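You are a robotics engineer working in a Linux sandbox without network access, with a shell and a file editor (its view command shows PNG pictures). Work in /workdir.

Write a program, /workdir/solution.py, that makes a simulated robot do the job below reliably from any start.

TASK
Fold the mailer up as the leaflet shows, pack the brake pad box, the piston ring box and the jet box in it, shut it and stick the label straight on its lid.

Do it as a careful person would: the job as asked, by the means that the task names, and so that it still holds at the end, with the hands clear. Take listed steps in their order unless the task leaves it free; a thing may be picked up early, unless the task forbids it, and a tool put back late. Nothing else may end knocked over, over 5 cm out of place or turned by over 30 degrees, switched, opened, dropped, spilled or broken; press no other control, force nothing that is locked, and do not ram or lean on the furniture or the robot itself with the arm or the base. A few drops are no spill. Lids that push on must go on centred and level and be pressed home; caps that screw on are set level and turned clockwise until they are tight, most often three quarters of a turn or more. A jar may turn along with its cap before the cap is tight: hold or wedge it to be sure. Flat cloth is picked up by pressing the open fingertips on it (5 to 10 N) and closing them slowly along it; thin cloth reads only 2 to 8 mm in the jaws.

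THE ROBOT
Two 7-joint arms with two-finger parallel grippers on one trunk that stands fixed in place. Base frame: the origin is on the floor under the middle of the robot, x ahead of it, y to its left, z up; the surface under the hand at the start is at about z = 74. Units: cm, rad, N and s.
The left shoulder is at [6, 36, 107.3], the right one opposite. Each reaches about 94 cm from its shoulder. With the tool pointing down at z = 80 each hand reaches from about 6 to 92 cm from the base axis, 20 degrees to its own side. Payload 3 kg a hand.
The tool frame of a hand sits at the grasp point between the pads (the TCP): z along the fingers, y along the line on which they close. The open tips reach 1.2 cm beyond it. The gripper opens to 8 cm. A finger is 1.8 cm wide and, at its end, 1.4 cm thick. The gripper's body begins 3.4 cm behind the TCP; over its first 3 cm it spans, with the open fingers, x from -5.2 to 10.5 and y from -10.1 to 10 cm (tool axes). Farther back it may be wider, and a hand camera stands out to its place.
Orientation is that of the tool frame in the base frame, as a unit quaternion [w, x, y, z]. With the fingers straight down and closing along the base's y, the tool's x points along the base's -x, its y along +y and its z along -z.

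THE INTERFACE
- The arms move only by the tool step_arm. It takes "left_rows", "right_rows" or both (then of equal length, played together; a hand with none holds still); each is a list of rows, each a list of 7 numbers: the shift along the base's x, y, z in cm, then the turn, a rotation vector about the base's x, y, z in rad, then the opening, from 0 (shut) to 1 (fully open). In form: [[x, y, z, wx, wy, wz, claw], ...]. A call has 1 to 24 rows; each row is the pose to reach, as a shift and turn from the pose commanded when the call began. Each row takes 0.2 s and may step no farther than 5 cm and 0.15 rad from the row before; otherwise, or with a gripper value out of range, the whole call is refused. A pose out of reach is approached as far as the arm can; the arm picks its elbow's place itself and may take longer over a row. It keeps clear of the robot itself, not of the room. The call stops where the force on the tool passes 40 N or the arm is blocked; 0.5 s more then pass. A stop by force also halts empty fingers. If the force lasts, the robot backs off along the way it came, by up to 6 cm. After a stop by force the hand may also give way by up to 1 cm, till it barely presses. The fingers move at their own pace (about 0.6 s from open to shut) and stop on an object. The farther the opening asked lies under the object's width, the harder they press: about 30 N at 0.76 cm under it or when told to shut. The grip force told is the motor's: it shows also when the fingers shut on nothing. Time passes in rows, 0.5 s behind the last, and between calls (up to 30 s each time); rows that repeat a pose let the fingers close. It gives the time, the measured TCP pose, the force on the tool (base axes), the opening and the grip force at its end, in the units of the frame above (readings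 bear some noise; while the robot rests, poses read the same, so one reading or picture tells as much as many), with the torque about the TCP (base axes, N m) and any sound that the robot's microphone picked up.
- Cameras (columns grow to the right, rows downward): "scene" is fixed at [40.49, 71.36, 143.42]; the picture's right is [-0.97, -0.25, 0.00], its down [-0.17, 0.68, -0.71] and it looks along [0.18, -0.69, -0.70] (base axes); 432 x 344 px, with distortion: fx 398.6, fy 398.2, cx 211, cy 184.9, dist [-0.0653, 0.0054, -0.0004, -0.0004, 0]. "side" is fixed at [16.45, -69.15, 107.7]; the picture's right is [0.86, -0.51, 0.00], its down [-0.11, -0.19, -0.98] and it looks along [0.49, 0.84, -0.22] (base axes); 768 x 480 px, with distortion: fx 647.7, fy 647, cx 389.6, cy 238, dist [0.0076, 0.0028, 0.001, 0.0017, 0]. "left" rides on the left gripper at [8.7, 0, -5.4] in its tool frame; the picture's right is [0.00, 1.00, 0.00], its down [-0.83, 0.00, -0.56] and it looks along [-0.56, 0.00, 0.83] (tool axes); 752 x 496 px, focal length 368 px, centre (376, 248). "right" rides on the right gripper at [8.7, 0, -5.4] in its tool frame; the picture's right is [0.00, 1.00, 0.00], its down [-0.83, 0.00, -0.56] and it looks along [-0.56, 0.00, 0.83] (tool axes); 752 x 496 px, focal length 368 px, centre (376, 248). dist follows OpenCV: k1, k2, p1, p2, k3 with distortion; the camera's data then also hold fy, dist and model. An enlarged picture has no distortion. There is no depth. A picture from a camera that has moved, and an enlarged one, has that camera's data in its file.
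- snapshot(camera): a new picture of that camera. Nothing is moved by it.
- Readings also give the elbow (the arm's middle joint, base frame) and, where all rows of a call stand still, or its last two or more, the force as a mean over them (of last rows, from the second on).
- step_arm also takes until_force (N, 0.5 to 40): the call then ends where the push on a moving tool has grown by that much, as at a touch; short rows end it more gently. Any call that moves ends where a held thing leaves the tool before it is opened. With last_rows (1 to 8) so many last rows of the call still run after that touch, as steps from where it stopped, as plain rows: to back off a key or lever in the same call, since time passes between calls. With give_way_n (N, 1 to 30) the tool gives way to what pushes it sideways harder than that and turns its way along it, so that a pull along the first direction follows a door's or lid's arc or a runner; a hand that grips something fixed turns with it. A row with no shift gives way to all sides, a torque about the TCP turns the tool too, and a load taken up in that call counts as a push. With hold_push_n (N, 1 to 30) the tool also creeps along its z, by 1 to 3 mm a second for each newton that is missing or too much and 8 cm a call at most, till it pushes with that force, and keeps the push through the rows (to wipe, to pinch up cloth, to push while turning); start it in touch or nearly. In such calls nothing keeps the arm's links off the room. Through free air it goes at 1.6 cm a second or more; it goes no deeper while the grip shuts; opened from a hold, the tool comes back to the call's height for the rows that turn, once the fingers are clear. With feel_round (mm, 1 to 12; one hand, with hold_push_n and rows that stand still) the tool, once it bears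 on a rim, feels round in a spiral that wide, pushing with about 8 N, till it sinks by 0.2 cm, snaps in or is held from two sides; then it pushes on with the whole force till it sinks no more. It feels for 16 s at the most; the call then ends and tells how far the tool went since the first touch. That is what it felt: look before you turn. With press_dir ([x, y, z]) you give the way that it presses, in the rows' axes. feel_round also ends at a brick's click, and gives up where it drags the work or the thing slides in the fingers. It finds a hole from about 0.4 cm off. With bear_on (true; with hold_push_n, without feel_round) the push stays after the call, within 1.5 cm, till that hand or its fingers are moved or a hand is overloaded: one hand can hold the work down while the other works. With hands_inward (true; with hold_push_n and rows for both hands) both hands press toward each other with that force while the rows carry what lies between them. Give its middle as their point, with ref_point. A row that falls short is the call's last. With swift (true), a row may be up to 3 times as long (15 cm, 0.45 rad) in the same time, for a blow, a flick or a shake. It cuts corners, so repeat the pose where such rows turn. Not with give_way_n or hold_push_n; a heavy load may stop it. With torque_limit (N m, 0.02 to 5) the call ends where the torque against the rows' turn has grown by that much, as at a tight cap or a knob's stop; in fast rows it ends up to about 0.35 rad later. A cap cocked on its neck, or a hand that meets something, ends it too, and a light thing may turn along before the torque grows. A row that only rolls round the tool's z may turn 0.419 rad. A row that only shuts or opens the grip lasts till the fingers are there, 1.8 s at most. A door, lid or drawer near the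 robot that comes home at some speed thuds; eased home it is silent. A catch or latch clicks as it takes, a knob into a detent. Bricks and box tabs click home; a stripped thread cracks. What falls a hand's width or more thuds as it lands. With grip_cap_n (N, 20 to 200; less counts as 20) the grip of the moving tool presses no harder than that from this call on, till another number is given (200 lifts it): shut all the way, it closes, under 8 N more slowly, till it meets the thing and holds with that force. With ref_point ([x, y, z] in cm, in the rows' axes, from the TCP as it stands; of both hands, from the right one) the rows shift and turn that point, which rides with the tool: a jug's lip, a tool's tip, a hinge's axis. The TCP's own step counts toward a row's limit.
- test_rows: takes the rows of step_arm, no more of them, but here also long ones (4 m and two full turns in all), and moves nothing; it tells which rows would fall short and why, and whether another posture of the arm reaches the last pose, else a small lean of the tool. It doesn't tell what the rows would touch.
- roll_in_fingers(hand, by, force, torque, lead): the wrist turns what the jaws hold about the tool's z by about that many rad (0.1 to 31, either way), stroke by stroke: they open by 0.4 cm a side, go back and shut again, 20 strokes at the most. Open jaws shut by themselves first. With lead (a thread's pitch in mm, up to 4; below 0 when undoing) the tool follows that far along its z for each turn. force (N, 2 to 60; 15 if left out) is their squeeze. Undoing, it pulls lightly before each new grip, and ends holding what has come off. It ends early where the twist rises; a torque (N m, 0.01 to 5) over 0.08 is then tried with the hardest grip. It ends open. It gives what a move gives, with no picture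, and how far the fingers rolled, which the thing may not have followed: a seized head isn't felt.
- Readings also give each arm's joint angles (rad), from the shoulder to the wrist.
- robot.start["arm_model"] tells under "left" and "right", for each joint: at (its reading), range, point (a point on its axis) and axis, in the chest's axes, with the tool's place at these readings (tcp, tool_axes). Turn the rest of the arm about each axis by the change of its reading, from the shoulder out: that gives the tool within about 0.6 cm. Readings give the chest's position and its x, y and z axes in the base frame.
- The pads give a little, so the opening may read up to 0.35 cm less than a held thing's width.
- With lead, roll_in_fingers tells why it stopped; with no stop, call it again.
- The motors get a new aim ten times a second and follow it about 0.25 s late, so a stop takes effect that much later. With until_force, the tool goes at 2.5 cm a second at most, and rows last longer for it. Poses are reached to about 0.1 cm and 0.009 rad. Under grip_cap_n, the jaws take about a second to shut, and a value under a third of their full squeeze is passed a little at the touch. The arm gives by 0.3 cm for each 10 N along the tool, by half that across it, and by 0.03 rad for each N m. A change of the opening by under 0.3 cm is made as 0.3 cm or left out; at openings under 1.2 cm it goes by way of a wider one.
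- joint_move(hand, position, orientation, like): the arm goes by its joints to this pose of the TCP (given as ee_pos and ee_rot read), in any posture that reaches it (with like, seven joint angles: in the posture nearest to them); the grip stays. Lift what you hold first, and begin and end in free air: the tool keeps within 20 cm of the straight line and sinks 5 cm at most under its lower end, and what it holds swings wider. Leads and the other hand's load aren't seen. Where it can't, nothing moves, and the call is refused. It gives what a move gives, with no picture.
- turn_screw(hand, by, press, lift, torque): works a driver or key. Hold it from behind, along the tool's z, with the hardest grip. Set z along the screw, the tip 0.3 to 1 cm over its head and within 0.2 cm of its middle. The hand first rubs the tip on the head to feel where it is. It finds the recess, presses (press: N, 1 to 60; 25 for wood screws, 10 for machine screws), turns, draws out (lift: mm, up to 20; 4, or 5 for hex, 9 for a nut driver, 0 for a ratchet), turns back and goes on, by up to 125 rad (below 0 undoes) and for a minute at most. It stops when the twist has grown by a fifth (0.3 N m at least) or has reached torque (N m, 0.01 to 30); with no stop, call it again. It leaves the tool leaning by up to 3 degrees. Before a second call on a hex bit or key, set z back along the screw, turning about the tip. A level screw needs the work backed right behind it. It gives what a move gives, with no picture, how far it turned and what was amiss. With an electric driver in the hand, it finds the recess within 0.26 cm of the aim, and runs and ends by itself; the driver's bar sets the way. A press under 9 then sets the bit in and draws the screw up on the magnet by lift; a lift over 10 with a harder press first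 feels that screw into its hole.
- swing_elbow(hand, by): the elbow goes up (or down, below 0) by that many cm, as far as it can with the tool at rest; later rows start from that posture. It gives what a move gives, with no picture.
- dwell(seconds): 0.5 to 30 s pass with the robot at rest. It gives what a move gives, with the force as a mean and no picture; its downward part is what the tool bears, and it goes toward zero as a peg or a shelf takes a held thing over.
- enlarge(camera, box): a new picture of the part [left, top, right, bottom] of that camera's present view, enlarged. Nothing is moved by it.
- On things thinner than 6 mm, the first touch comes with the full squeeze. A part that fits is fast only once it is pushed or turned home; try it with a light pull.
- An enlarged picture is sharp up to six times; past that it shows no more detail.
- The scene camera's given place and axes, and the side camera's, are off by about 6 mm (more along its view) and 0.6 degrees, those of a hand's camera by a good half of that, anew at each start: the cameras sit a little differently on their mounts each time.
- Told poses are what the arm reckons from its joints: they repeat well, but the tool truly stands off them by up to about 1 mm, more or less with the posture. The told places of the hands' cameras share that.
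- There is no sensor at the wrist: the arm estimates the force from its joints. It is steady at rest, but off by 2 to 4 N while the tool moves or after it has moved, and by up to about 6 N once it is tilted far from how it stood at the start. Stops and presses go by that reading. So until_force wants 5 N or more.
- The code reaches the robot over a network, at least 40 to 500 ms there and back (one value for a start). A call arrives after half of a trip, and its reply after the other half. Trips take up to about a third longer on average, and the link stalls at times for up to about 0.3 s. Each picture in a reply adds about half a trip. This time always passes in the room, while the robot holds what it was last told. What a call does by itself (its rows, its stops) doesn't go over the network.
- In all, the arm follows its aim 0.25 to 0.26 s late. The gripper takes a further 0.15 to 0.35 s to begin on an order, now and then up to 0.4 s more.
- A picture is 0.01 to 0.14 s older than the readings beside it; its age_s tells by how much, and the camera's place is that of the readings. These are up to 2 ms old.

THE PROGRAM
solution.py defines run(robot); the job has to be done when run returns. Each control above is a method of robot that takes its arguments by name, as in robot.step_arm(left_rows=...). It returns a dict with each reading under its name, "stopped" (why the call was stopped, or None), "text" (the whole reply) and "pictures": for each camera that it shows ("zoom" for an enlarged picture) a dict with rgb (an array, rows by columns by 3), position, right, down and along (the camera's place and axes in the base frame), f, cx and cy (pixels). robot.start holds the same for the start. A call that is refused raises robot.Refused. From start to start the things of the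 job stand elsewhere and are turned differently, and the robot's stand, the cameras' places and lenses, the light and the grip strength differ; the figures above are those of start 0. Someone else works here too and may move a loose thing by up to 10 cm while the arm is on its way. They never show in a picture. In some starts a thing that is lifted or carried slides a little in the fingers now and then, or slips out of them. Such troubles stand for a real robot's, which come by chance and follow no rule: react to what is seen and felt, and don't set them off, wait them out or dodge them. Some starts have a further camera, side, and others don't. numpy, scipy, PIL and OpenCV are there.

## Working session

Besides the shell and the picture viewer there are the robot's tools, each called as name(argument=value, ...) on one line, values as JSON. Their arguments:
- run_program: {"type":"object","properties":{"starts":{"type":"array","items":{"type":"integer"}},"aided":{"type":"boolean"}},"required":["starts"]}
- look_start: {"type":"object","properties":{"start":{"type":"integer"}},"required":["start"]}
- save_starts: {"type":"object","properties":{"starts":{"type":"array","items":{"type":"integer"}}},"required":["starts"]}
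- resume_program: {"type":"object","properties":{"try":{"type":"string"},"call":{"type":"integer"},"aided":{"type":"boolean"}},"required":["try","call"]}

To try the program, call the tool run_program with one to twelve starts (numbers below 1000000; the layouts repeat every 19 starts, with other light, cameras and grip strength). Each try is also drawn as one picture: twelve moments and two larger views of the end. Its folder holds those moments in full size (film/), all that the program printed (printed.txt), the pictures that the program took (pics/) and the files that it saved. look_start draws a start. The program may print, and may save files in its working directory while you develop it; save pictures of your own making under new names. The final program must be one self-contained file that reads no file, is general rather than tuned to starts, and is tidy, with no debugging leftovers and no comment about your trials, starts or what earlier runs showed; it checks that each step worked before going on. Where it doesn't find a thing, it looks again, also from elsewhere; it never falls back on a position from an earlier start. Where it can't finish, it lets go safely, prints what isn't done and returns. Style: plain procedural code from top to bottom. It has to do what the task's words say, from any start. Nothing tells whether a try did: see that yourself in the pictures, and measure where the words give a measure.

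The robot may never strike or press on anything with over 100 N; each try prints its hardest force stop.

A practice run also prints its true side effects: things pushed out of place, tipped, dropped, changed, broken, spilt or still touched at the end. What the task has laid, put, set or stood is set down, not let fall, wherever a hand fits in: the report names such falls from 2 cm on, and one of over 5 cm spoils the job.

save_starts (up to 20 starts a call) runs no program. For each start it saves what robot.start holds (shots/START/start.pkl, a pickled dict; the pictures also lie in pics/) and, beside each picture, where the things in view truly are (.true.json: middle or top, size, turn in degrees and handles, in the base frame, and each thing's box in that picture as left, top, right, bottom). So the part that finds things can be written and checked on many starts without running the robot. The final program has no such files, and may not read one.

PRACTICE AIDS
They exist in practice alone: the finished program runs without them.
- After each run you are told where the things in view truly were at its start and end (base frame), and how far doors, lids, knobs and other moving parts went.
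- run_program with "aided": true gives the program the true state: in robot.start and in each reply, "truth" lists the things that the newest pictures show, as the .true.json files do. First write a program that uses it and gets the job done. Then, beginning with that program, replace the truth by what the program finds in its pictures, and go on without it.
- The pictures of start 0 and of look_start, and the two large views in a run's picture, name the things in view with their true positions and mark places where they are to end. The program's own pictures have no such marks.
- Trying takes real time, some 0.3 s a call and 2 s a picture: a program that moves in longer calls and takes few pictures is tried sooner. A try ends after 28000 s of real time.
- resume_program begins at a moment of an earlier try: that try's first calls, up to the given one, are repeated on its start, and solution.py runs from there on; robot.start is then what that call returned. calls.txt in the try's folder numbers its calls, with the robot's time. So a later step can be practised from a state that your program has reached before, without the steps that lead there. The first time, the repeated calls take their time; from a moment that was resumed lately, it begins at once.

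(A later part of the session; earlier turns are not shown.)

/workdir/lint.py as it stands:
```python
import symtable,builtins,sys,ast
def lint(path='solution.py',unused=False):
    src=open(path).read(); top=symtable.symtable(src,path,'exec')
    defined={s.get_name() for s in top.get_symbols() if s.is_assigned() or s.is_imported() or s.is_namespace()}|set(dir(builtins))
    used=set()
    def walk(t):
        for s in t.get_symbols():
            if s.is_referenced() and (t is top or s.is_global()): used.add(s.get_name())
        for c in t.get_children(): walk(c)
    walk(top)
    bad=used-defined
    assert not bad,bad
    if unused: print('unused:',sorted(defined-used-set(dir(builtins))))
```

View /workdir/v/a.png

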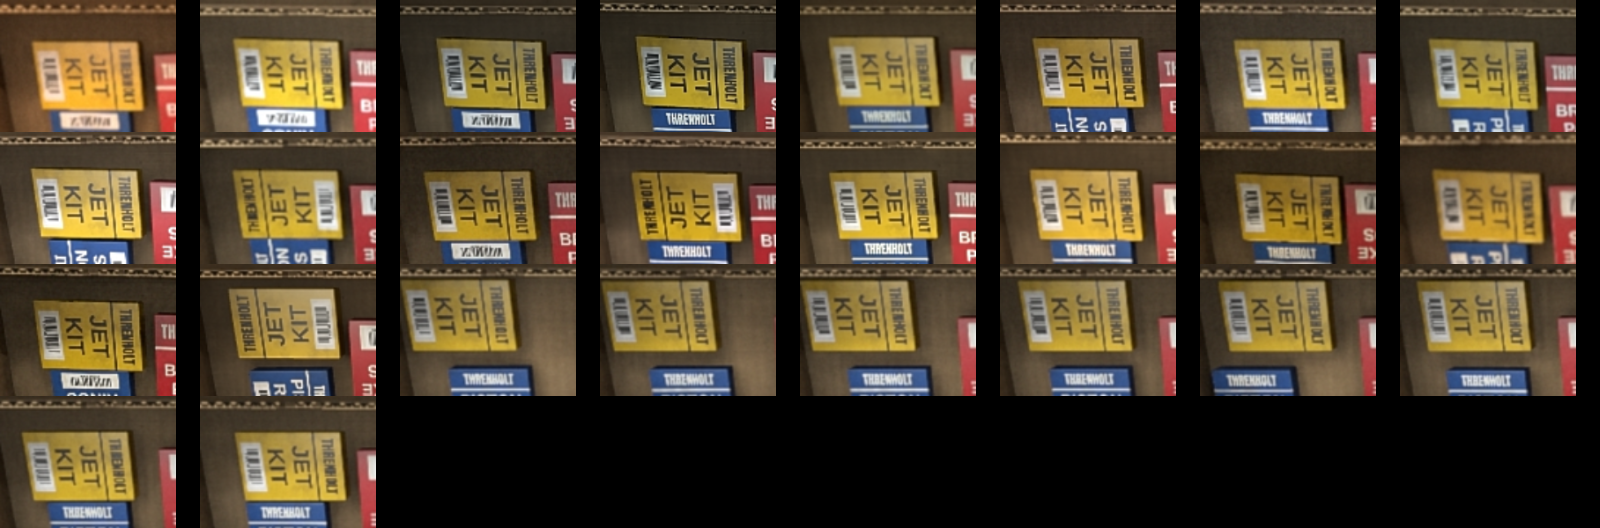

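```bash
cd /workdir && ls && ls src && wc -l src/* && cat final.py
```

```text
bak
build.py
chk.py
conf.py
dry.py
e1.py
ed.py
endpics.py
final.py
geo.py
jl.py
kin.py
lay.pkl
lg.sh
lib0.py
lint.py
load.py
mont.py
ortho.py
pics
probe.py
runs
shots
solution.py
src
start0
summ.py
t_alike.py
t_box.py
t_c2.py
t_chk.py
t_col.py
t_corner.py
t_draw.py
t_flip.py
t_lab.py
t_lay.py
t_leaf.py
t_leaf2.py
t_leaf3.py
t_left.py
t_mail.py
t_pack.py
t_place.py
t_room.py
t_shift.py
t_shut.py
t_vis.py
t_x.py
t_y.py
v
vis0.py
a_geom.py
b_vision.py
b_vision2.py
c_motion.py
d_fold.py
e_pack.py
f_shut.py
g_label.py
h_run.py
x_exp.py
z_dev.py
  168 src/a_geom.py
  180 src/b_vision.py
  120 src/b_vision2.py
  175 src/c_motion.py
  608 src/d_fold.py
  339 src/e_pack.py
  161 src/f_shut.py
  109 src/g_label.py
   68 src/h_run.py
   55 src/x_exp.py
   85 src/z_dev.py
 2068 total
import glob,re,ast
src=''.join(open(f).read() for f in sorted(glob.glob('src/[a-h]_*.py')))
src=''.join(l for l in src.splitlines(True) if not re.match(r'\s*(note|tab|arms|lab)\(',l))
src=src.replace('job["edge"], contrast = find_table_edge','job["edge"], _ = find_table_edge')
compile(src,'solution.py','exec'); open('solution.py','w').write(src); print(len(src.splitlines()),'lines')
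import lint; lint.lint(unused=True)
```

```bash
cd /workdir && cat src/c_motion.py
```

```text
# ---------------------------------------------------------------- moving

class Failed(Exception):
    """A step could not be finished."""


state = {}
aim, jaws, pins = {}, {}, {}


def measured(hand):
    w, x, y, z = state["reply"][NAME[hand] + "_ee_rot"]
    return pose(state["reply"][NAME[hand] + "_ee_pos"], Rotation.from_quat([x, y, z, w]).as_matrix())


def opening(hand):
    return state["reply"][NAME[hand] + "_opening"]


def begin(robot):
    state.update(robot=robot, reply=robot.dwell(seconds=0.5), sounds="", jolts=0)
    for hand in (LEFT, RIGHT):
        aim[hand], jaws[hand] = measured(hand), min(8.0, opening(hand))


def wait(seconds):
    state["reply"] = state["robot"].dwell(seconds=seconds)
    state["sounds"] += state["reply"]["text"]


def plan_rows(ways, step, spin):
    """Cut the hands' ways, lists of poses or of (pose, jaw width), into equally many short rows."""
    stops = {}
    for hand, way in ways.items():
        stops[hand] = [(aim[hand], jaws[hand])]
        for stop in way if isinstance(way, list) else [way]:
            target, width = stop if isinstance(stop, tuple) else (stop, stops[hand][-1][1])
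            stops[hand].append((stops[hand][-1][0] if target is None else target, width))
    longest = max(map(len, stops.values()))
    rows = {hand: [] for hand in ways}
    for i in range(1, longest):
        legs = {hand: (way[min(i, len(way)) - 1], way[min(i, len(way) - 1)]) for hand, way in stops.items()}
        sizes = [4 * np.linalg.norm(difference(between(a[0], b[0], k / 4), between(a[0], b[0], (k + 1) / 4)), axis=1)
                 / (step, spin) for a, b in legs.values() for k in range(4)]
        count = max(1, int(np.ceil(np.max(sizes) - 1e-6)))
        for hand, (a, b) in legs.items():
            rows[hand] += [(between(a[0], b[0], (k + 1) / count), b[1]) for k in range(count)]
    return rows


def relative_rows(hand, rows):
    return [[*map(float, np.concatenate(difference(aim[hand], target))), float(np.clip(width / 8, 0, 1))]
            for target, width in rows]


def send(rows, **options):
    state["reply"] = state["robot"].step_arm(
        **{NAME[hand] + "_rows": relative_rows(hand, rows[hand]) for hand in rows}, **options)
    state["sounds"] += state["reply"]["text"]
    return state["reply"]["stopped"] or ""


def pushing(hand):
    """The options of a move in which a hand keeps pushing down, and goes on with that afterwards."""
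    return {"hold_push_n": pins[hand], "press_dir": [0, 0, -1], "bear_on": True}


def still_pressing(hand):
    return NAME[hand] + "_still pressing with" in state["reply"]


def bear_down(hand):
    """Make a hand push down and stay so; a stop of either hand ends a push, so it may have to be asked again."""
    for _ in range(4):
        send({hand: [(aim[hand], jaws[hand])] * 6}, **pushing(hand))
        if still_pressing(hand):
            return
        aim[hand] = measured(hand)
    raise Failed("a hand could not keep the work pressed down")


def move(ways, step=4.0, spin=0.13, slack=1.2, carrying=False, **options):
    """Move one hand or both along their ways. False where something stopped them or they fell short.

    A jolt to a hand that only holds the work stops the other too, which then goes on. Where the holding arm
    is in the way, its elbow swings aside.
    """
    rows = plan_rows(ways, step, spin)
    done, patience = 0, state["jolts"] + 2
    while done < len(next(iter(rows.values()))):
        part = {hand: rows[hand][done:done + min(24, int(2.6 / spin))] for hand in rows}
        stopped = send(part, **options)
        crowded = len(part) == 1 and re.search(r"row (\d+): the arm would meet the other arm", state["reply"]["text"])
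        row = re.search(r"row (\d+)", stopped) or crowded
        count = min(int(row.group(1)) if row else 24, len(next(iter(part.values()))))
        short = False
        for hand in part:
            aim[hand], jaws[hand] = part[hand][count - 1]
            off, askew = np.linalg.norm(difference(aim[hand], measured(hand)), axis=1)
            if stopped or crowded or off > slack or askew > slack / 10:
                aim[hand], short = measured(hand), True
        jolted = False
        for hand in {LEFT, RIGHT} - set(part):
            if NAME[hand] + " hand" in stopped:
                aim[hand], jolted = measured(hand), True
            elif crowded:
                state["reply"], jolted = state["robot"].swing_elbow(hand=NAME[hand], by=-1), True
            if hand in pins and (stopped or not still_pressing(hand)):
                aim[hand] = measured(hand)
                bear_down(hand)
        state["jolts"] += jolted
        harmless = jolted or "held thing" in stopped and not carrying
        if short and (not harmless or state["jolts"] > patience):
            return False
        done += count
        if short:
            bridges = plan_rows({hand: part[hand][count - 1] for hand in part}, step, spin)
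            rows = {hand: rows[hand][:done] + bridges[hand] + rows[hand][done:] for hand in rows}
    return True


def go(ways, **options):
    if not move(ways, **options):
        raise Failed("a hand could not go its way")


def by_joints(hand, target):
    """Go to a pose in free air by the joints, in the arm's plainest posture with its elbow up."""
    x, y = target[:2, 3] - SHOULDER * (1, hand)
    heading = -hand * np.arctan2(y, x)
    turned = Rotation.from_matrix(target[:3, :3]).as_quat()
    arms("before")
    state["reply"] = state["robot"].joint_move(
        hand=NAME[hand], position=target[:3, 3].tolist(), orientation=np.roll(turned, 1).tolist(),
        like=[heading, -0.5, 0, 2.6, 0, 0.9, heading - hand * attitude(target)[2]])
    aim[hand] = measured(hand)
    arms("by joints")


def park(hand):
    return in_box(tool((-2, 27 * hand, 34), -Z, hand * Y)), 8


def unwind(hand, leeway=1.0):
    """Where an arm's elbow has swung far round on its way, take the free hand aside and bring the elbow back up."""
    if not -1.1 < state["reply"][NAME[hand] + "_joint angles"][2] / leeway < 0.7:
        move({hand: park(hand)})
        by_joints(hand, park(hand)[0])


def go_park(*hands):
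    move({hand: park(hand) for hand in hands})
    for hand in hands:
        unwind(hand, 0.4)


def travel(hand, target, width):
    """Bring a free hand to a pose in the air; where a joint runs into its end, go on by the joints."""
    unwind(hand)
    if move({hand: (target, width)}):
        return
    if state["reply"]["stopped"]:
        raise Failed("a hand met something on its way")
    by_joints(hand, target)
    go({hand: (target, width)})


def set_jaws(hand, width, **options):
    move({hand: [(None, width)] * 2}, **options)


def look(hand):
    return make_view(hand, state["robot"].snapshot(camera=NAME[hand])["pictures"][NAME[hand]])
```

```bash
cd /workdir && cat src/e_pack.py
```

```text
# ---------------------------------------------------------------- packing

# Where each box goes on the mailer's floor, and how far in front of its middle it is gripped.
SLOTS = {"brake pad box": (0.3, 3.4, 0.0), "jet box": (-2.75, -2.75, -0.2), "piston ring box": (2.4, -3.1, 1.9)}


def hand_blocks(width):
    """The hand as blocks in its own frame, each as lows and highs."""
    half = width / 2
    blocks = [((-2.1, -10.1, -5), (2.1, 10.1, -3.4)), ((-3.2, -10.1, -10), (3.2, 10.1, -5)), ((3, -2.2, -9.5), (10.5, 2.2, -3.5)),
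              ((-5.2, -1.7, -8.5), (0, 1.7, -4.5)), ((-5, -5, -28), (5, 5, -10))]
    for side in (1, -1):
        blocks += [((-0.9, side * half, -1.2), (0.9, side * (half + FINGER), TIP)),
                   ((-1, side * half, -3.4), (1, side * (half + 2.4), -1.2))]
    return np.sort(np.array(blocks, float), 1)


def clearance(frame, width, points):
    blocks = hand_blocks(width)
    outside = np.abs(apply(inverse(frame), points)[:, None] - blocks.mean(1)) - (blocks[:, 1] - blocks[:, 0]) / 2
    return float((np.linalg.norm(outside.clip(0), axis=2) + outside.max(2).clip(None, 0)).min())


def filled(frame, low, high, spacing=0.7):
    axes = [np.linspace(a, b, int((b - a) / spacing) + 2) for a, b in zip(low, high)]
    return apply(frame, np.stack(np.meshgrid(*axes), -1).reshape(-1, 3))


def leaflet_points(view):
    """Points in the leaflet, which shows as a large pale patch at the back and leans away from its foot."""
    level, cell = job["box"][2, 3], 0.5
    xs, ys = job["edge"][0, 3] + np.arange(30, 62, cell), np.arange(-20, 60, cell)
    redder, greener, brighter = colours(view, wood_colour(view))
    view = {**view, "pale": np.float32((redder + greener < -0.2) & (brighter > 0.6))}
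    pale, seen = plan_view(view, "pale", shift(0, 0, level), xs, ys)
    count, parts, sizes, _ = cv2.connectedComponentsWithStats(np.uint8(seen & (pale > 0.5)))
    wide = [k for k in range(1, count) if sizes[k, cv2.CC_STAT_WIDTH] * cell > 14]
    rows, columns = np.nonzero(np.isin(parts, wide))
    feet = [(xs[rows[columns == column].min()], ys[column]) for column in np.unique(columns)]
    points = [(x + 0.25 * height + back, y + askew * height, level + height)
              for x, y in feet for height in range(1, 30, 2) for back, askew in ((0, 0), (2, 0.1), (2, -0.1), (4, 0))]
    return np.array(points).reshape(-1, 3)


def obstacles(name, boxes, leaflet):
    """Points in the leaflet, in the wall behind the table, in the mailer's body, wings and flap, and in the other boxes."""
    mailer = (((-6.3, -10, 0), (6.3, 10, RIM)), ((5.5, -14.9, 7), (7.5, 14.9, 19)), ((5.5, -8.3, 19), (7.5, 8.3, 26)))
    others = [filled(frame, *corners(CARTONS[other])[[0, 6]]) for other, frame in boxes.items() if other != name]
    wall = filled(shift(job["edge"][0, 3] + TABLE_DEPTH, 0, TABLE), (0, -10, 0), (2, 50, 30), 2.1)
    return np.vstack([leaflet, wall] + [filled(job["box"], *part, 1.2) for part in mailer] + others)


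def room_for(frame, width, points):
    """How far the left hand, on its way down to a pose, and its wrist and forearm stay from these points."""
    back = unit(SHOULDER - frame[:2, 3])
    arm = [apply(frame, (0, 0, -21)) + vec(*(way * back), 0.2 * (way - 9)) for way in (9, 17, 25, 33)]
    hand = [clearance(shift(0, 0, up) @ frame, width, points) for up in (0, 4, 8)]
    return min(np.linalg.norm(points[:, None] - arm, axis=2).min() - 8, *hand)


def carton_grip(name, frame):
    """The hand on a box, so high that the box hangs well below the fingertips."""
    return frame @ tool((-SLOTS[name][2], 0, CARTONS[name][2] - 0.85 + TIP), -Z, -X)


def open_for(name):
    return CARTONS[name][1] + 1.2


def best_grip(name, boxes, leaflet):
    """Of the ways round in which a box fits its slot, the one that leaves the hand most room; and that room."""
    points, choices = obstacles(name, boxes, leaflet), []
    for angle in range(0, 360, 90 if CARTONS[name][0] == CARTONS[name][1] else 180):
        grip = carton_grip(name, boxes[name] @ turn(Z, angle))
        roll = np.degrees(attitude(grip)[2])
        if -100 < roll < 160:
            choices.append((min(room_for(grip, open_for(name), points), 1.2) - abs(roll - 45) / 900, grip))
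    return max(choices, key=lambda choice: choice[0])


def stretch(frame):
    return np.linalg.norm(frame[:2, 3] - SHOULDER)


def high_above(frame):
    """A pose high enough to clear the lid, over this one or as near to that as the arm reaches."""
    share = max(0, 1 - 68 / stretch(frame))
    return shift(*(share * (SHOULDER - frame[:2, 3])), 28) @ frame


def fingertips_at(place, points):
    """The pose and jaw width with most room for touching a place, leaning outward as far as the reach asks.

    The fingers are shut; or they are open and the right one alone touches, which keeps the hand off the leaflet.
    """
    far, outward = stretch(pose(place)), vec(*unit(place[:2] - SHOULDER), 0)
    leans = [sin(slant) * outward - cos(slant) * Z for slant in ([20, 0] if far < 72 else [20, 28] if far < 83 else [28])]
    spots = [(tool(place, lean, vec(cos(roll), sin(roll), 0)) @ shift(0, 0, -TIP), 0) for lean in leans for roll in (180, 90, 150, 120)]
    spots += [(tool(place, lean, -outward) @ shift(0, 6, -TIP), 8) for lean in leans]
    return max(spots, key=lambda spot: min(2 - spot[1] / 8, room_for(*spot, points)))


def reach_for(spot, width):
    """Bring the left hand to just over a pose, feeling its way over the last stretch; whether it got there."""
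    there = (move({LEFT: [(high_above(spot), width), spot @ shift(0, 0, -10)]})
             and move({LEFT: shift(0, 0, 0.9) @ spot}, step=0.3, until_force=12))
    job["barred"] = 0 if there else job.get("barred", 0) + 1
    if job["barred"] > 2:
        raise Failed("a box lies where the hand cannot get at it")
    return there


def draw_carton(name, boxes, leaflet):
    """Press on a box that is out of reach or hemmed in, and slide it to where it can be gripped."""
    points, top = obstacles(name, boxes, leaflet), apply(boxes[name], (0, 0, CARTONS[name][2] + 0.3))
    top[:2] += np.clip(stretch(boxes[name]) - 86, 0, 1.6) * unit(SHOULDER - top[:2])
    spot, width = fingertips_at(top, points)

    def room(way):
        moved = shift(*way) @ boxes[name]
        gap = min(np.linalg.norm(points - top - share * way, axis=1).min() for share in (0.5, 1)) - 4
        grip = best_grip(name, {**boxes, name: moved}, leaflet)[0]
        return min(0.8, 76 - stretch(moved), gap, grip, room_for(shift(*way) @ spot, width, points)) - abs(way[1]) / 100

    ways = [length * vec(cos(angle), sin(angle), 0) for length in (6, 9) for angle in range(0, 360, 30)]
    outermost = max(top[1], job["box"][1, 3] + 28)
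    way = max((way for way in ways if top[1] + way[1] < outermost + 0.1 and top[0] + way[0] > job["edge"][0, 3] + 6), key=room)
    if reach_for(spot, width) and touch_down(LEFT, spot, 7):
        move({LEFT: shift(*way) @ aim[LEFT]}, step=0.6, **pushing(LEFT))
    note("drawn", at=apply(inverse(job["box"]), top), r=20, way=way[:2], room=room(way), spot=room_for(spot, width, points), w=width, x=spot[:3, 0], z=spot[:3, 2])
    leave(LEFT, 5 * Z - 2 * aim[LEFT][:3, 2])


def tip_over(name, frame, height, boxes, leaflet):
    """Push a box that has come to stand on its edge near its top, toward the freer side, till it lies flat again."""
    points, foot = obstacles(name, boxes, leaflet), frame[:3, 3]
    way = max((frame[:3, 0], -frame[:3, 0]),
              key=lambda way: min(4, np.linalg.norm(points - foot - 4 * way, axis=1).min()) - way[1] / 10)
    spot, width = fingertips_at(foot - 4 * way + (height - 1) * Z, points)
    if reach_for(spot, width):
        move({LEFT: [spot, shift(*(4.5 * way)) @ spot]}, step=0.5, until_force=8)
    note("tipped", at=apply(inverse(job["box"]), foot), r=20, way=way[:2])
    leave(LEFT, 5 * Z)


def look_into_mailer(hand):
    """Look at the folded mailer from above, take up its true place and give the picture."""
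    for reach, aside, height in ((3, 2, 30), (11, 2, 30), (11, 5, 33), (11, -1, 32)):
        go({hand: in_box(tool((-4, aside * hand, height), (-sin(10), 0, -cos(10)), -X))})
        view = look(hand)
        frame, share = find_mailer(view, job["box"], reach)
        if share > 0.6:
            moved = np.linalg.norm(frame[:3, 3] - job["box"][:3, 3])
            job["box"] = frame
            if moved < 2.5:
                return view
    raise Failed("the folded mailer was not found")


def in_mailer(places):
    return np.all(np.abs(apply(inverse(job["box"]), places)[..., :2]) < (HALF_DEPTH, HALF_WIDTH), -1)


def shows_inside(view, name):
    """Whether a part of a box shows in the mailer, however it lies there."""
    pixels = np.argwhere(cv2.medianBlur(np.uint8(colour_mask(view, name, 10)), 5))[:, ::-1]
    return in_mailer(on_level(view, pixels, job["box"][2, 3] + 2)).sum() > 150


def find_cartons(names):
    """Look over the table, from several places if need be, for boxes that lie flat, boxes on edge and the leaflet."""
    level, lying, standing, leaflet = job["box"][2, 3], {}, {}, []

    def wanted(place):
        return not in_mailer(place) and 0 < place[0] - job["edge"][0, 3] < TABLE_DEPTH and place[1] > job["box"][1, 3] - 15

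    for x, y in ((11, 27), (2, 22), (18, 10), (18, 38)):
        go({LEFT: (in_box(tool((x, y, 40), -Z, -X)), 8)})
        view = look(LEFT)
        leaflet.append(leaflet_points(view))
        for name in [name for name in names if name not in lying]:
            length, width, height = CARTONS[name]
            sizes = (length, width, height), (height, length, width), (height, width, length)
            flat, *on_edge = [find_block(view, name, size, level, wanted) or (None, 1) for size in sizes]
            for (frame, misfit), size in zip(on_edge, sizes[1:]):
                if misfit < min(0.15, flat[1] / 3):
                    standing[name] = frame, size[2]
            if flat[1] < 0.35:
                lying[name] = flat[0]
        if len(lying) == len(names):
            break
    return lying, [(name, *standing[name]) for name in standing if name not in lying], np.vstack(leaflet)


def pick_carton(name, boxes, leaflet):
    """Look from close by at a box, which lies on the table or on another box, and take it; whether the hand holds it."""
    def near(place):
        return np.linalg.norm(place - boxes[name][:3, 3]) < 4.5

    grip = best_grip(name, boxes, leaflet)[1]
    go({LEFT: [(high_above(grip), 8), shift(0, 0, 12) @ grip]})
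    for _ in range(2):
        view = look(LEFT)
        fit, stacked = (find_block(view, name, CARTONS[name], job["box"][2, 3] + up, near) for up in (0, 1.7))
        if not fit:
            return False
        if stacked and stacked[1] < min(0.1, fit[1] - 0.03):
            fit = stacked
        if fit[1] < 0.25:
            boxes[name] = fit[0]
        room, grip = best_grip(name, boxes, leaflet)
        if room < 0:
            return False
        go({LEFT: shift(0, 0, 5) @ grip})
    note("hover", pic=False, xy=fit[0][:3, 3], yaw=yaw_of(fit[0]), misfit=fit[1])
    go({LEFT: (shift(0, 0, 1.6) @ grip, open_for(name))})
    if move({LEFT: grip}, step=0.4, until_force=8):
        set_jaws(LEFT, 0, grip_cap_n=20)
    move({LEFT: shift(0, 0, 3) @ grip}, step=1.0, carrying=True)
    return holds(name)


def holds(name):
    return abs(opening(LEFT) - CARTONS[name][1]) < 0.6


def carry_carton(name):
    """Carry the held box low over the table, round the lid's wing to the mailer's side; whether it is still held."""
    height = aim[LEFT][2, 3] - job["box"][2, 3]
    behind, beside = (in_box(tool((x, 23, height), -Z, Y)) for x in (19, -1))
    away = shift(*(0.3 * difference(aim[LEFT], behind)[0])) @ aim[LEFT]
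    return move({LEFT: [away, behind, beside]}, step=3, carrying=True) and holds(name)


def place_carton(name, push):
    """Lower the held box into its slot, leaning so that the hand's body dips between the walls, and push it back."""
    x, y, _ = SLOTS[name]
    frame = shift(x, y, CARD + 1.15) @ turn(X, 9 * np.sign(y))
    grip = in_box(carton_grip(name, frame))
    over = shift(*(8 * Z - 1.5 * (x > 0) * job["box"][:3, 0])) @ grip
    outside = pose(apply(job["box"], (-1, 17, 0)) + (over[2, 3] - job["box"][2, 3]) * Z, over[:3, :3])
    if not move({LEFT: [shift(0, 0, 3) @ aim[LEFT], outside]}, step=3, carrying=True) or not holds(name):
        return
    if move({LEFT: [over, shift(0, 0, 6.5) @ grip]}, step=3, carrying=True) and holds(name):
        move({LEFT: grip}, step=0.5, until_force=8)
        go({LEFT: shift(*(push * job["box"][:3, 0])) @ aim[LEFT]}, step=0.2)
        note("lowered")
        set_jaws(LEFT, CARTONS[name][1] + 0.6)
        go({LEFT: [shift(0, 0, 7) @ aim[LEFT], over]}, step=1.5)


def set_down():
    """Give empty jaws time to shut; lower a box that the left hand still holds till it stands, and let go of it."""
    wait(1.5)
    if opening(LEFT) > 3:
        move({LEFT: shift(0, 0, job["box"][2, 3] + 1.9 - aim[LEFT][2, 3]) @ aim[LEFT]}, step=0.5, until_force=8)
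    set_jaws(LEFT, 8)


def way_clear(name, frame):
    """How far along and across the mailer a packed box must slide to lie clear of where the flap and the wings go down."""
    x, y, _ = apply(inverse(job["box"]) @ frame, corners(CARTONS[name])).T
    return vec((x.min() < -5.25) * (-4.5 - x.min()), (y.max() > 7.5) * (6.4 - y.max()) - (y.min() < -7.25) * (6.4 + y.min()), 0)


def nudge_carton(name, frame, way):
    """Press on a packed box and slide it, leaning so that the hand's body dips between the walls."""
    x, y, top = apply(inverse(job["box"]) @ frame, (0, 0, CARTONS[name][2]))
    lean = np.copysign(max(12, 9 + 1.5 * abs(y)), y)
    spot = in_box(shift(np.clip(x, -2.5, 0.5), y, top) @ turn(X, lean) @ tool((0, 0, TIP), -Z, -X))
    over = shift(*(10 * Z - (x > 0) * job["box"][:3, 0])) @ spot
    go({LEFT: [(shift(0, 0, 12) @ over, 0), over]})
    if not move({LEFT: [shift(0, 0, 3) @ spot, shift(0, 0, -1) @ spot]}, step=0.3, until_force=6):
        pins[LEFT] = 6
        bear_down(LEFT)
        move({LEFT: shift(*(job["box"][:3, :3] @ way)) @ aim[LEFT]}, step=0.3, **pushing(LEFT))
    note("nudged", at=(0, 0, 4), r=14, way=way[:2])
    leave(LEFT, 9 * Z)
    go({LEFT: (shift(0, 0, 12) @ over, 8)})


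def clear_walls(view):
    """Look into the mailer from over its corner too, and slide boxes that have come to lie by a wall toward its middle."""
    for _ in range(5):
        go({LEFT: in_box(tool((1, 8.5, 31), (-sin(10), 0, -cos(10)), -X))})
        views, strays = (look(LEFT), view), []
        for name, size in CARTONS.items():
            fits = (find_block(seen, name, size, job["box"][2, 3] + CARD, in_mailer) for seen in views)
            frame = next((fit[0] for fit in fits if fit and fit[1] < 0.25), None)
            note(name, pic=False, misfits=[(find_block(seen, name, size, job["box"][2, 3] + CARD, in_mailer) or (0, 9))[1] * 10 for seen in views], at0=apply(inverse(job["box"]), frame[:3, 3]) if frame is not None else 0)
            if frame is not None and way_clear(name, frame).any():
                strays.append((name, frame, way_clear(name, frame)))
        if not strays:
            return
        nudge_carton(*strays[0])
        view = look_into_mailer(LEFT)


def make_room():
    """Slide the folded mailer to the right, so that its lid stands clear of the left arm's way to the boxes."""
    go_park(LEFT)
    place = job["box"] @ shift(0, -max(8, job["box"][1, 3] + 2), 0)
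    while not within_reach(RIGHT, apply(place, (-9, -10.5, 0))):
        place = place @ shift(0, 0.5, 0)
    slide_mailer(RIGHT, place)


def pack():
    """Put the boxes in one by one, in their order where there is room to grip them, until all are seen inside."""
    misses = 0
    for attempt in range(16):
        unwind(LEFT, 0.6)
        view = look_into_mailer(LEFT)
        missing = [name for name in CARTONS if not find_block(view, name, CARTONS[name], job["box"][2, 3] + CARD, in_mailer)]
        boxes, standing, leaflet = find_cartons(missing) if missing else ({}, [], None)
        if not boxes and not standing:
            missing = [name for name in missing if not shows_inside(view, name)]
            break
        rooms = {name: min(0.2, best_grip(name, boxes, leaflet)[0]) for name in CARTONS if name in boxes}
        name = max(rooms, key=rooms.get, default=None)
        note("chosen", pic=False, rooms=list(rooms.values()), standing=len(standing), leaf=len(leaflet))
        if standing and (attempt % 2 or not boxes):
            tip_over(*standing[0], boxes, leaflet)
        elif rooms[name] < 0.2 or stretch(boxes[name]) > 77.5 or misses > 1:
            draw_carton(name, boxes, leaflet)
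            misses = 0
        else:
            misses = 0 if pick_carton(name, boxes, leaflet) else misses + 1
            if not misses and carry_carton(name):
                place_carton(name, 0.6 if missing == ["jet box"] else 0)
        if jaws[LEFT] == 0:
            set_down()
        go({LEFT: high_above(aim[LEFT])})
    if missing:
        raise Failed("not packed: the " + " and the ".join(missing))
    clear_walls(view)
    go_park(LEFT)
```

```bash
cd /workdir && cat t_y.py && python3 build.py "adopt(0,3.0);lock_side_wall(LEFT);let_go_of_wall(LEFT)" 075_start54 slide_back && cat src/x_exp.py && sed -n 1,608p src/d_fold.py | grep -n "^def " 
```

```text
exec(open('t_corner.py').read().split("L=pickle")[0])
ims=[]
for run,a,b,fr in pickle.load(open('v/corner.pkl','rb')):
    job['box']=fr; row=[]
    for n in (b,a):
        v=pic(run,n); f=find_block(v,'jet box',CARTONS['jet box'],74.3,in_mailer)
        row.append('   none        ' if not f else '%.2f %s'%(f[1],apply(inverse(fr),f[0][:3,3])[:2].round(1)))
        if n==b:
            p=project(v,apply(fr,[(-2.7,-2.7,2)]))[0].astype(int); ims.append(cv2.resize(np.uint8(v['rgb'][p[1]-45:p[1]+45,p[0]-60:p[0]+60,::-1]),(200,150)))
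            R,G,B=colours(v,wood_colour(v)); q=project(v,apply(fr,[(-4.2,-1.0,2),(-4.2,-3,2),(-4.2,-5,2),(-3,-7.5,.3),(-4.2,0.9,.3)])).astype(int)
            info=' G '+str(G[q[:,1],q[:,0]])+' B '+str(B[q[:,1],q[:,0]])
    print(run[4:],*row,info)
from mont import *
cv2.imwrite('v/a.png',mont(ims,8,200))
resume 075_start54 call 239


def lab(tag, pic=True):
    note(tag, at=(-1, -2, 8), r=8, pic=pic)
    t = DEV["truth"].get("label")
    if t: print("     label", np.round(apply(inverse(label_place()), t["centre"]), 2), round(t["yaw"] + 90 - yaw_of(job["box"]), 1), round(t["tilt"]))


def tab(tag, hand=RIGHT):
    n = NAME[hand]
    if not DEV.get("notes", True): return
    o = state["robot"].enlarge(camera="scene", box=[0, 0, 432, 344])
    T = {t["name"]: t for t in o.get("truth", [])}; save_ck(str(DEV["n"]))
    a, b, c = (T.get("mailer %s %s" % (n, k), {"now": 0})["now"] for k in ("outer wall", "wall top", "inner wall"))
    print("[%d] %s o%.1f t%.1f i%.1f | F%s w%.2f z%.2f clicks %d" % (DEV["n"], tag, a, b, c, np.round(force(hand)).astype(int), opening(hand), measured(hand)[2, 3] - TIP - 74, state["sounds"].count("click")))


def force(hand):
    return np.array(state["reply"][NAME[hand] + "_contact_force"], float)


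def adopt(rj=None, lj=None):
    pins.clear()
    for h in mount: mount[h] = mount[h] * 0
    for hand in (LEFT, RIGHT):
        aim[hand], jaws[hand] = measured(hand), min(8.0, opening(hand))
    if rj is not None: jaws[RIGHT] = rj
    if lj is not None: jaws[LEFT] = lj
    for cam in ("scene", "left"):
        T = {t["name"]: t for t in state["robot"].snapshot(camera=cam).get("truth", [])}
        if "mailer" in T: break
    m = T["mailer"]; job["box"] = upright(*m["centre"][:2], 74.0, m["yaw"] + 90)
    note("adopted")


def spoil(name, dx, dy):
    view = look_into_mailer(LEFT)
    frame = find_block(view, name, CARTONS[name], job["box"][2, 3] + CARD, in_mailer)[0]
    nudge_carton(name, frame, vec(dx, dy, 0))
    look_into_mailer(LEFT)


def try_swing():
    r = state["robot"]
    def test(tag):
        rows = plan_rows({LEFT: [roll_pose(LEFT, 140), astride_wall(LEFT, 5, 3.2)]}, 0.3, 0.04)
        o = r.test_rows(left_rows=relative_rows(LEFT, rows[LEFT][:24]))
        print(tag, len(rows[LEFT]), " ".join(l for l in o["text"].split("\n") if not l.startswith(("truth", "clock")))[:420])
    test("as is")
    for hand, by in ((RIGHT, 3), (RIGHT, -1), (RIGHT, -2), (RIGHT, 5), (LEFT, 3), (LEFT, -1), (LEFT, -2)):
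        try:
            state["reply"] = r.swing_elbow(hand=NAME[hand], by=by)
        except r.Refused as e:
            print("refused", e)
        arms("%s %d" % (NAME[hand], by)); test("   ")
9:def survey():
28:def locate_label():
42:def within_reach(hand, place):
47:def feeder_in(frame):
53:def flipping_place():
65:def folding_places(middle):
80:def in_box(frame):
84:def leave(hand, way):
91:def touch_down(hand, target, push):
103:def press_down(hand, target, push):
108:def pinch(hand, layers, what):
118:def unpinch(hand):
125:def overhang(point):
129:def view_pose(hand):
133:def refind_blank(hand):
145:def refind_side(hand):
163:def drag_spot(hand, lean):
169:def pin_flat_blank(pin, lean):
180:def drag_blank(pin, lean):
194:def drag_to_edge():
208:def front_grip(hand, depth=3.0, gap=0.0, tilt=0.0):
215:def take_front_wall():
238:def flipped(hand, angle, lean):
244:def flap_pin(hand):
250:def crease_back_wall():
282:def pin_side_wall(hand):
289:def front_push(hand, angle):
297:def set_front_wall(hand):
309:def ear_fork(hand, angle):
320:def front_ear_way(hand):
332:def crease_front_ear(hand):
344:def fold_front_ear(hand):
359:def release_front_ear(hand):
367:def from_side(hand, x, y, pitch=24):
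373:def back_ear_way(hand):
384:def back_hold(hand):
388:def back_squeeze_way(hand):
396:def fold_back_ear(hand):
410:def release_back_wall(hand):
418:def slide_mailer(hand, place):
424:def change_pin(hand):
431:def fold_front_ears():
445:def fold_back_ears():
454:def side_point(hand, outer, roll, along, inner):
463:def leaning(hand, lean, tip, width, inner=False):
472:def raise_side_wall(hand):
498:def roll_pose(hand, roll):
506:def roll_side_wall(hand):
518:def astride_wall(hand, lean, reach):
524:def rock_wall(hand):
535:def lock_side_wall(hand):
555:def let_go_of_wall(hand):
562:def fold_side_wall(hand, layers):
578:def hold_front_wall(hand):
587:def let_go_of_front_wall(hand):
603:def slide_back():
```

resume_program(try="120_start168", call=237, aided=true)

```text
start 168: the program ran to its end; ended at 614 s after 18 calls; force stops 0; side effects: parcel front is still touched; picture: runs/127_start168/film.png
truly, at the start (base frame, cm): mailer middle [40.5, -6.9, 74.1], turned -99.0 degrees; brake pad box middle [57.3, 16.9, 74.9], turned 71.0 degrees; mailer inside top [40.9, -7.0, 74.3], turned -99.0 degrees; piston ring box middle [68.6, 14.4, 74.8], turned 147.0 degrees; jet box middle [60.0, 8.4, 74.8], turned -85.0 degrees; label middle [56.4, -37.9, 81.5], turned -70.0 degrees; label feeder middle [60.2, -36.5, 77.7], turned -70.0 degrees; mailer right back ear middle [48.1, -20.5, 74.1], turned to 0.0 degrees (shut 90.0, open 0.0); mailer right lid wing middle [57.8, -21.1, 74.1], turned to 0.0 degrees (shut 90.0, open 0.0); mailer right inner wall middle [37.3, -27.8, 74.1], turned to 0.0 degrees (shut 90.0, open 0.0); mailer right wall top middle [37.9, -24.0, 74.1], turned to 0.0 degrees (shut 90.0, open 0.0); mailer right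 outer wall middle [38.5, -20.2, 74.1], turned to 0.0 degrees (shut 90.0, open 0.0); mailer left lid wing middle [61.3, 1.4, 74.1], turned to 0.0 degrees (shut 90.0, open 0.0); mailer left back ear middle [51.8, 3.7, 74.1], turned to 0.0 degrees (shut 90.0, open 0.0); mailer left inner wall middle [43.7, 13.9, 74.1], turned to 0.0 degrees (shut 90.0, open 0.0); mailer left wall top middle [43.1, 10.2, 74.1], turned to 0.0 degrees (shut 90.0, open 0.0)
truly, at the end (base frame, cm): mailer middle [37.9, -7.4, 74.2], turned -88.0 degrees; brake pad box middle [57.3, 16.9, 74.9], turned 71.0 degrees; mailer inside top [38.3, -7.4, 74.3], turned -88.0 degrees; piston ring box middle [68.6, 14.4, 74.8], turned 147.0 degrees; jet box middle [60.0, 8.4, 74.8], turned -85.0 degrees; label middle [56.4, -37.9, 81.5], turned -70.0 degrees; mailer left wall top middle [37.5, 2.1, 81.3], turned to 89.1 degrees (shut 90.0, open 0.0); mailer left lid wing middle [43.9, 4.2, 87.3], turned to -0.9 degrees (shut 90.0, open 0.0); mailer right inner wall middle [38.3, -16.5, 77.8], turned to 89.7 degrees (shut 90.0, open 0.0); mailer right wall top middle [38.3, -16.9, 81.3], turned to 89.7 degrees (shut 90.0, open 0.0); mailer right outer wall middle [38.3, -17.2, 77.7], turned to 89.6 degrees (shut 90.0, open 0.0); mailer front wall middle [31.8, -7.7, 77.7], turned to 90.3 degrees (shut 90.0, open 0.0); mailer left inner wall middle [37.5, 1.7, 77.8], turned to 90.3 degrees (shut 90.0, open 0.0); mailer left outer wall middle [37.5, 2.4, 77.7], turned to 89.6 degrees (shut 90.0, open 0.0); mailer right back ear middle [41.7, -16.8, 77.6], turned to 89.8 degrees (shut 90.0, open 0.0); mailer left front ear middle [34.2, 1.9, 77.6], turned to 90.0 degrees (shut 90.0, open 0.0)
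truly, parts that move: mailer right back ear turns from 90 (shut) to 0 (open) degrees: 0 at the start, 0 to 89.8 on the way, 89.8 at the end; mailer right lid wing turns from 90 (shut) to 0 (open) degrees: 0 at the start, 0 to 0 on the way, 0 at the end; mailer right inner wall turns from 90 (shut) to 0 (open) degrees: 0 at the start, 0 to 89.7 on the way, 89.7 at the end; mailer right wall top turns from 90 (shut) to 0 (open) degrees: 0 at the start, 0 to 89.7 on the way, 89.7 at the end; mailer right outer wall turns from 90 (shut) to 0 (open) degrees: 0 at the start, 0 to 89.6 on the way, 89.6 at the end; mailer left lid wing turns from 90 (shut) to 0 (open) degrees: 0 at the start, -0.9 to 0 on the way, -0.9 at the end; mailer left back ear turns from 90 (shut) to 0 (open) degrees: 0 at the start, 0 to 0 on the way, 0 at the end; mailer left inner wall turns from 90 (shut) to 0 (open) degrees: 0 at the start, 0 to 110.2 on the way, 90.3 at the end
DONE 257
```

```bash
cd /workdir && cat runs/127_start168/calls.txt | tail -22 | cut -c1-200; sed -E 's/ (B|F|[LR](i|t|be|fe|o))=[0-9]+//g' runs/127_start168/log.txt | cut -c1-230; sed -n 495,608p src/d_fold.py
```

```text
234 576.8 s step_arm
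235 579.5 s step_arm
236 584.8 s step_arm
237 585.8 s step_arm
238 587.0 s dwell
239 587.1 s snapshot
240 587.3 s enlarge
241 588.4 s step_arm
242 591.3 s swing_elbow
243 593.0 s step_arm
244 598.9 s step_arm
245 599.8 s step_arm
246 599.9 s enlarge
247 602.4 s step_arm
248 602.6 s enlarge
249 606.1 s step_arm
250 609.4 s step_arm
251 609.6 s enlarge
252 610.5 s step_arm
253 612.1 s step_arm
254 613.4 s step_arm
255 613.5 s enlarge
[242] adopted: M=[0.  0.  0.2 0.  0. ] | L[ 0  2 -1] 3.04 R[-1 -4  4] 0.27
  #243  left hand out of reach, approached as far as the arm can: row 2 (row 2: the arm would meet the other arm; short by 0.4 cm and 0.087 rad)
[248] closed o90.3 t69.9 i110.1 | F[0 1 0] w0.91 z3.41 clicks 0
  #249  heard: click, click
[250] inward o90.3 t79.7 i100.6 | F[-3  6  9] w1.29 z3.27 clicks 2
[253] pressed 2.77 o89.6 t89.1 i90.3 | F[-1  0  1] w1.75 z2.77 clicks 2
[257] off: M=[-0.1  0.1  0.2  0.   0. ] | L[-2  0  0] 3.46 R[ 0 -1  0] 0.27 clicks=2
DONE 257
    go({hand: [clear] + [(clear @ shift(0, 4 * hand, 0), 0)] * 4})


def roll_pose(hand, roll):
    """The hand with one fingertip on the outer wall and one on the inner."""
    low = side_point(hand, 90, roll, np.interp(roll, (60, 100, 170), (1.2, 2.8, 3.5)), False)
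    high = side_point(hand, 90, roll, np.interp(roll, (60, 100, 170), (2.2, 3.0, 3.5)), True)
    span = high - low
    return leaning(hand, np.degrees(np.arctan2(span[2], -hand * span[1])), low, np.linalg.norm(span))


def roll_side_wall(hand):
    def push(outer, roll, width):
        return leaning(hand, 45, side_point(hand, outer, roll, 3.5, True), width, inner=True)

    go({hand: push(32, 20, 0)})
    go({hand: [push(outer, 20, 0) for outer in range(35, 91, 5)] + [push(90, roll, 0) for roll in (26, 32, 38)]}, step=0.6)
    go({hand: [push(90, 38, width) for width in (1.5, 1.5, 2, 2.5, 3, 3.5, 4, 4.5, 4.5, 4.5)]})
    note("opened", pic=False)
    go({hand: [roll_pose(hand, roll) for roll in range(60, 141, 5)]}, step=0.4, spin=0.05)
    note("140")


def astride_wall(hand, lean, reach):
    """The hand astride a rolled wall, its inner fingertip this far inside the wall's outer face."""
    off = 2.4 * sin(max(0, -lean))
    return leaning(hand, lean, vec(0.3, (HALF_WIDTH + CARD / 2 + off) * hand, 3.4), reach + off)


def rock_wall(hand):
    """Close on the wall with the inner finger rising, so that the tabs ride over the base, then rock them down."""
    closing = ((-10, 2.9), (-10, 2.4), (-7.7, 1.9), (-5, 1.5), (0, 0.9))
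    go({hand: [astride_wall(hand, *stop) for stop in closing for _ in range(3)]}, step=0.3, spin=0.04)
    tab("closed", hand)
    grip = inverse(job["box"]) @ aim[hand]
    inward = shift(0, 0, -0.35) @ turn(X, 13 * hand, vec(0, (HALF_WIDTH + CARD / 2) * hand, 4.6))
    go({hand: in_box(inward @ grip)}, step=0.3, spin=0.03)
    tab("inward", hand)


def lock_side_wall(hand):
    """Work the tabs into their slots and press the wall home with the palm; False where the jaws find no wall."""
    go({hand: astride_wall(hand, 5, 3.2)}, step=0.3, spin=0.04)
    state["sounds"] = ""
    for attempt in range(5):
        rock_wall(hand)
        if opening(hand) < 1.1 and "click" not in state["sounds"]:
            return False
        if attempt or "click" in state["sounds"]:
            over = astride_wall(hand, 0, 1.0)[0]
            go({hand: [(None, 1.8)] * 3 + [over]}, spin=0.05)
            move({hand: shift(0, 0, -1.4) @ over}, step=0.1, until_force=18)
            depth = measured(hand)[2, 3] - TIP - job["box"][2, 3]
            tab("pressed %.2f" % depth, hand)
            go({hand: over})
            if depth < (3.05 if state["sounds"].count("click") >= 2 else 2.78):
                return True
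    raise Failed("a side wall did not lock")


def let_go_of_wall(hand):
    go({hand: [(None, 1.5), (None, 3.5), (None, 3.5)]})
    go({hand: shift(0, 0, 9) @ aim[hand]})
    aim[hand] = measured(hand)
    note("off", clicks=state["sounds"].count("click"))


def fold_side_wall(hand, layers):
    """Roll a side wall in while the other hand holds so many layers of the mailer; if that slid, grip anew and try again."""
    for _ in range(3):
        raise_side_wall(hand)
        roll_side_wall(hand)
        locked = lock_side_wall(hand)
        let_go_of_wall(hand)
        if locked:
            return
        unpinch(-hand)
        pinch(-hand, layers, "the mailer")
        move({hand: park(hand)})
        by_joints(hand, park(hand)[0])
    raise Failed("a side wall could not be raised")


def hold_front_wall(hand):
    grip = in_box(tool((-HALF_DEPTH - 0.1, 7.0 * hand, 5.4), -Z, hand * Y))
    travel(hand, shift(0, 0, 8) @ grip, 6)
    go({hand: shift(0, 0, 3.5) @ grip})
    go({hand: grip}, step=0.6)
    go({hand: [(None, 1.3)] * 3})
    pinch(hand, 1, "the front wall")


def let_go_of_front_wall(hand):
    """Open the jaws and lift the hand; where the mailer has gone along with a finger, pinch it and open again first."""
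    for _ in range(5):
        before = look(hand)
        unpinch(hand)
        go({hand: [(None, 4)] * 3})
        if looks_alike(before, look(hand)):
            break
        go({hand: [(None, 1.3)] * 3})
        pinch(hand, 1, "the front wall")
    else:
        raise Failed("the front wall clings to a finger")
    go({hand: shift(0, 0, 9) @ aim[hand]})
    go_park(LEFT, RIGHT)


def slide_back():
    """Slide the mailer back from the boxes, and on until the left hand has room to work on its side."""
    place = job["box"] @ shift(max(0, 38 - job["box"][0, 3]), -job["aside"], 0)
    while not within_reach(LEFT, apply(place, (-8, 13.7, 0))):
        place = place @ shift(0, -0.5, 0)
    slide_mailer(RIGHT, place)
```

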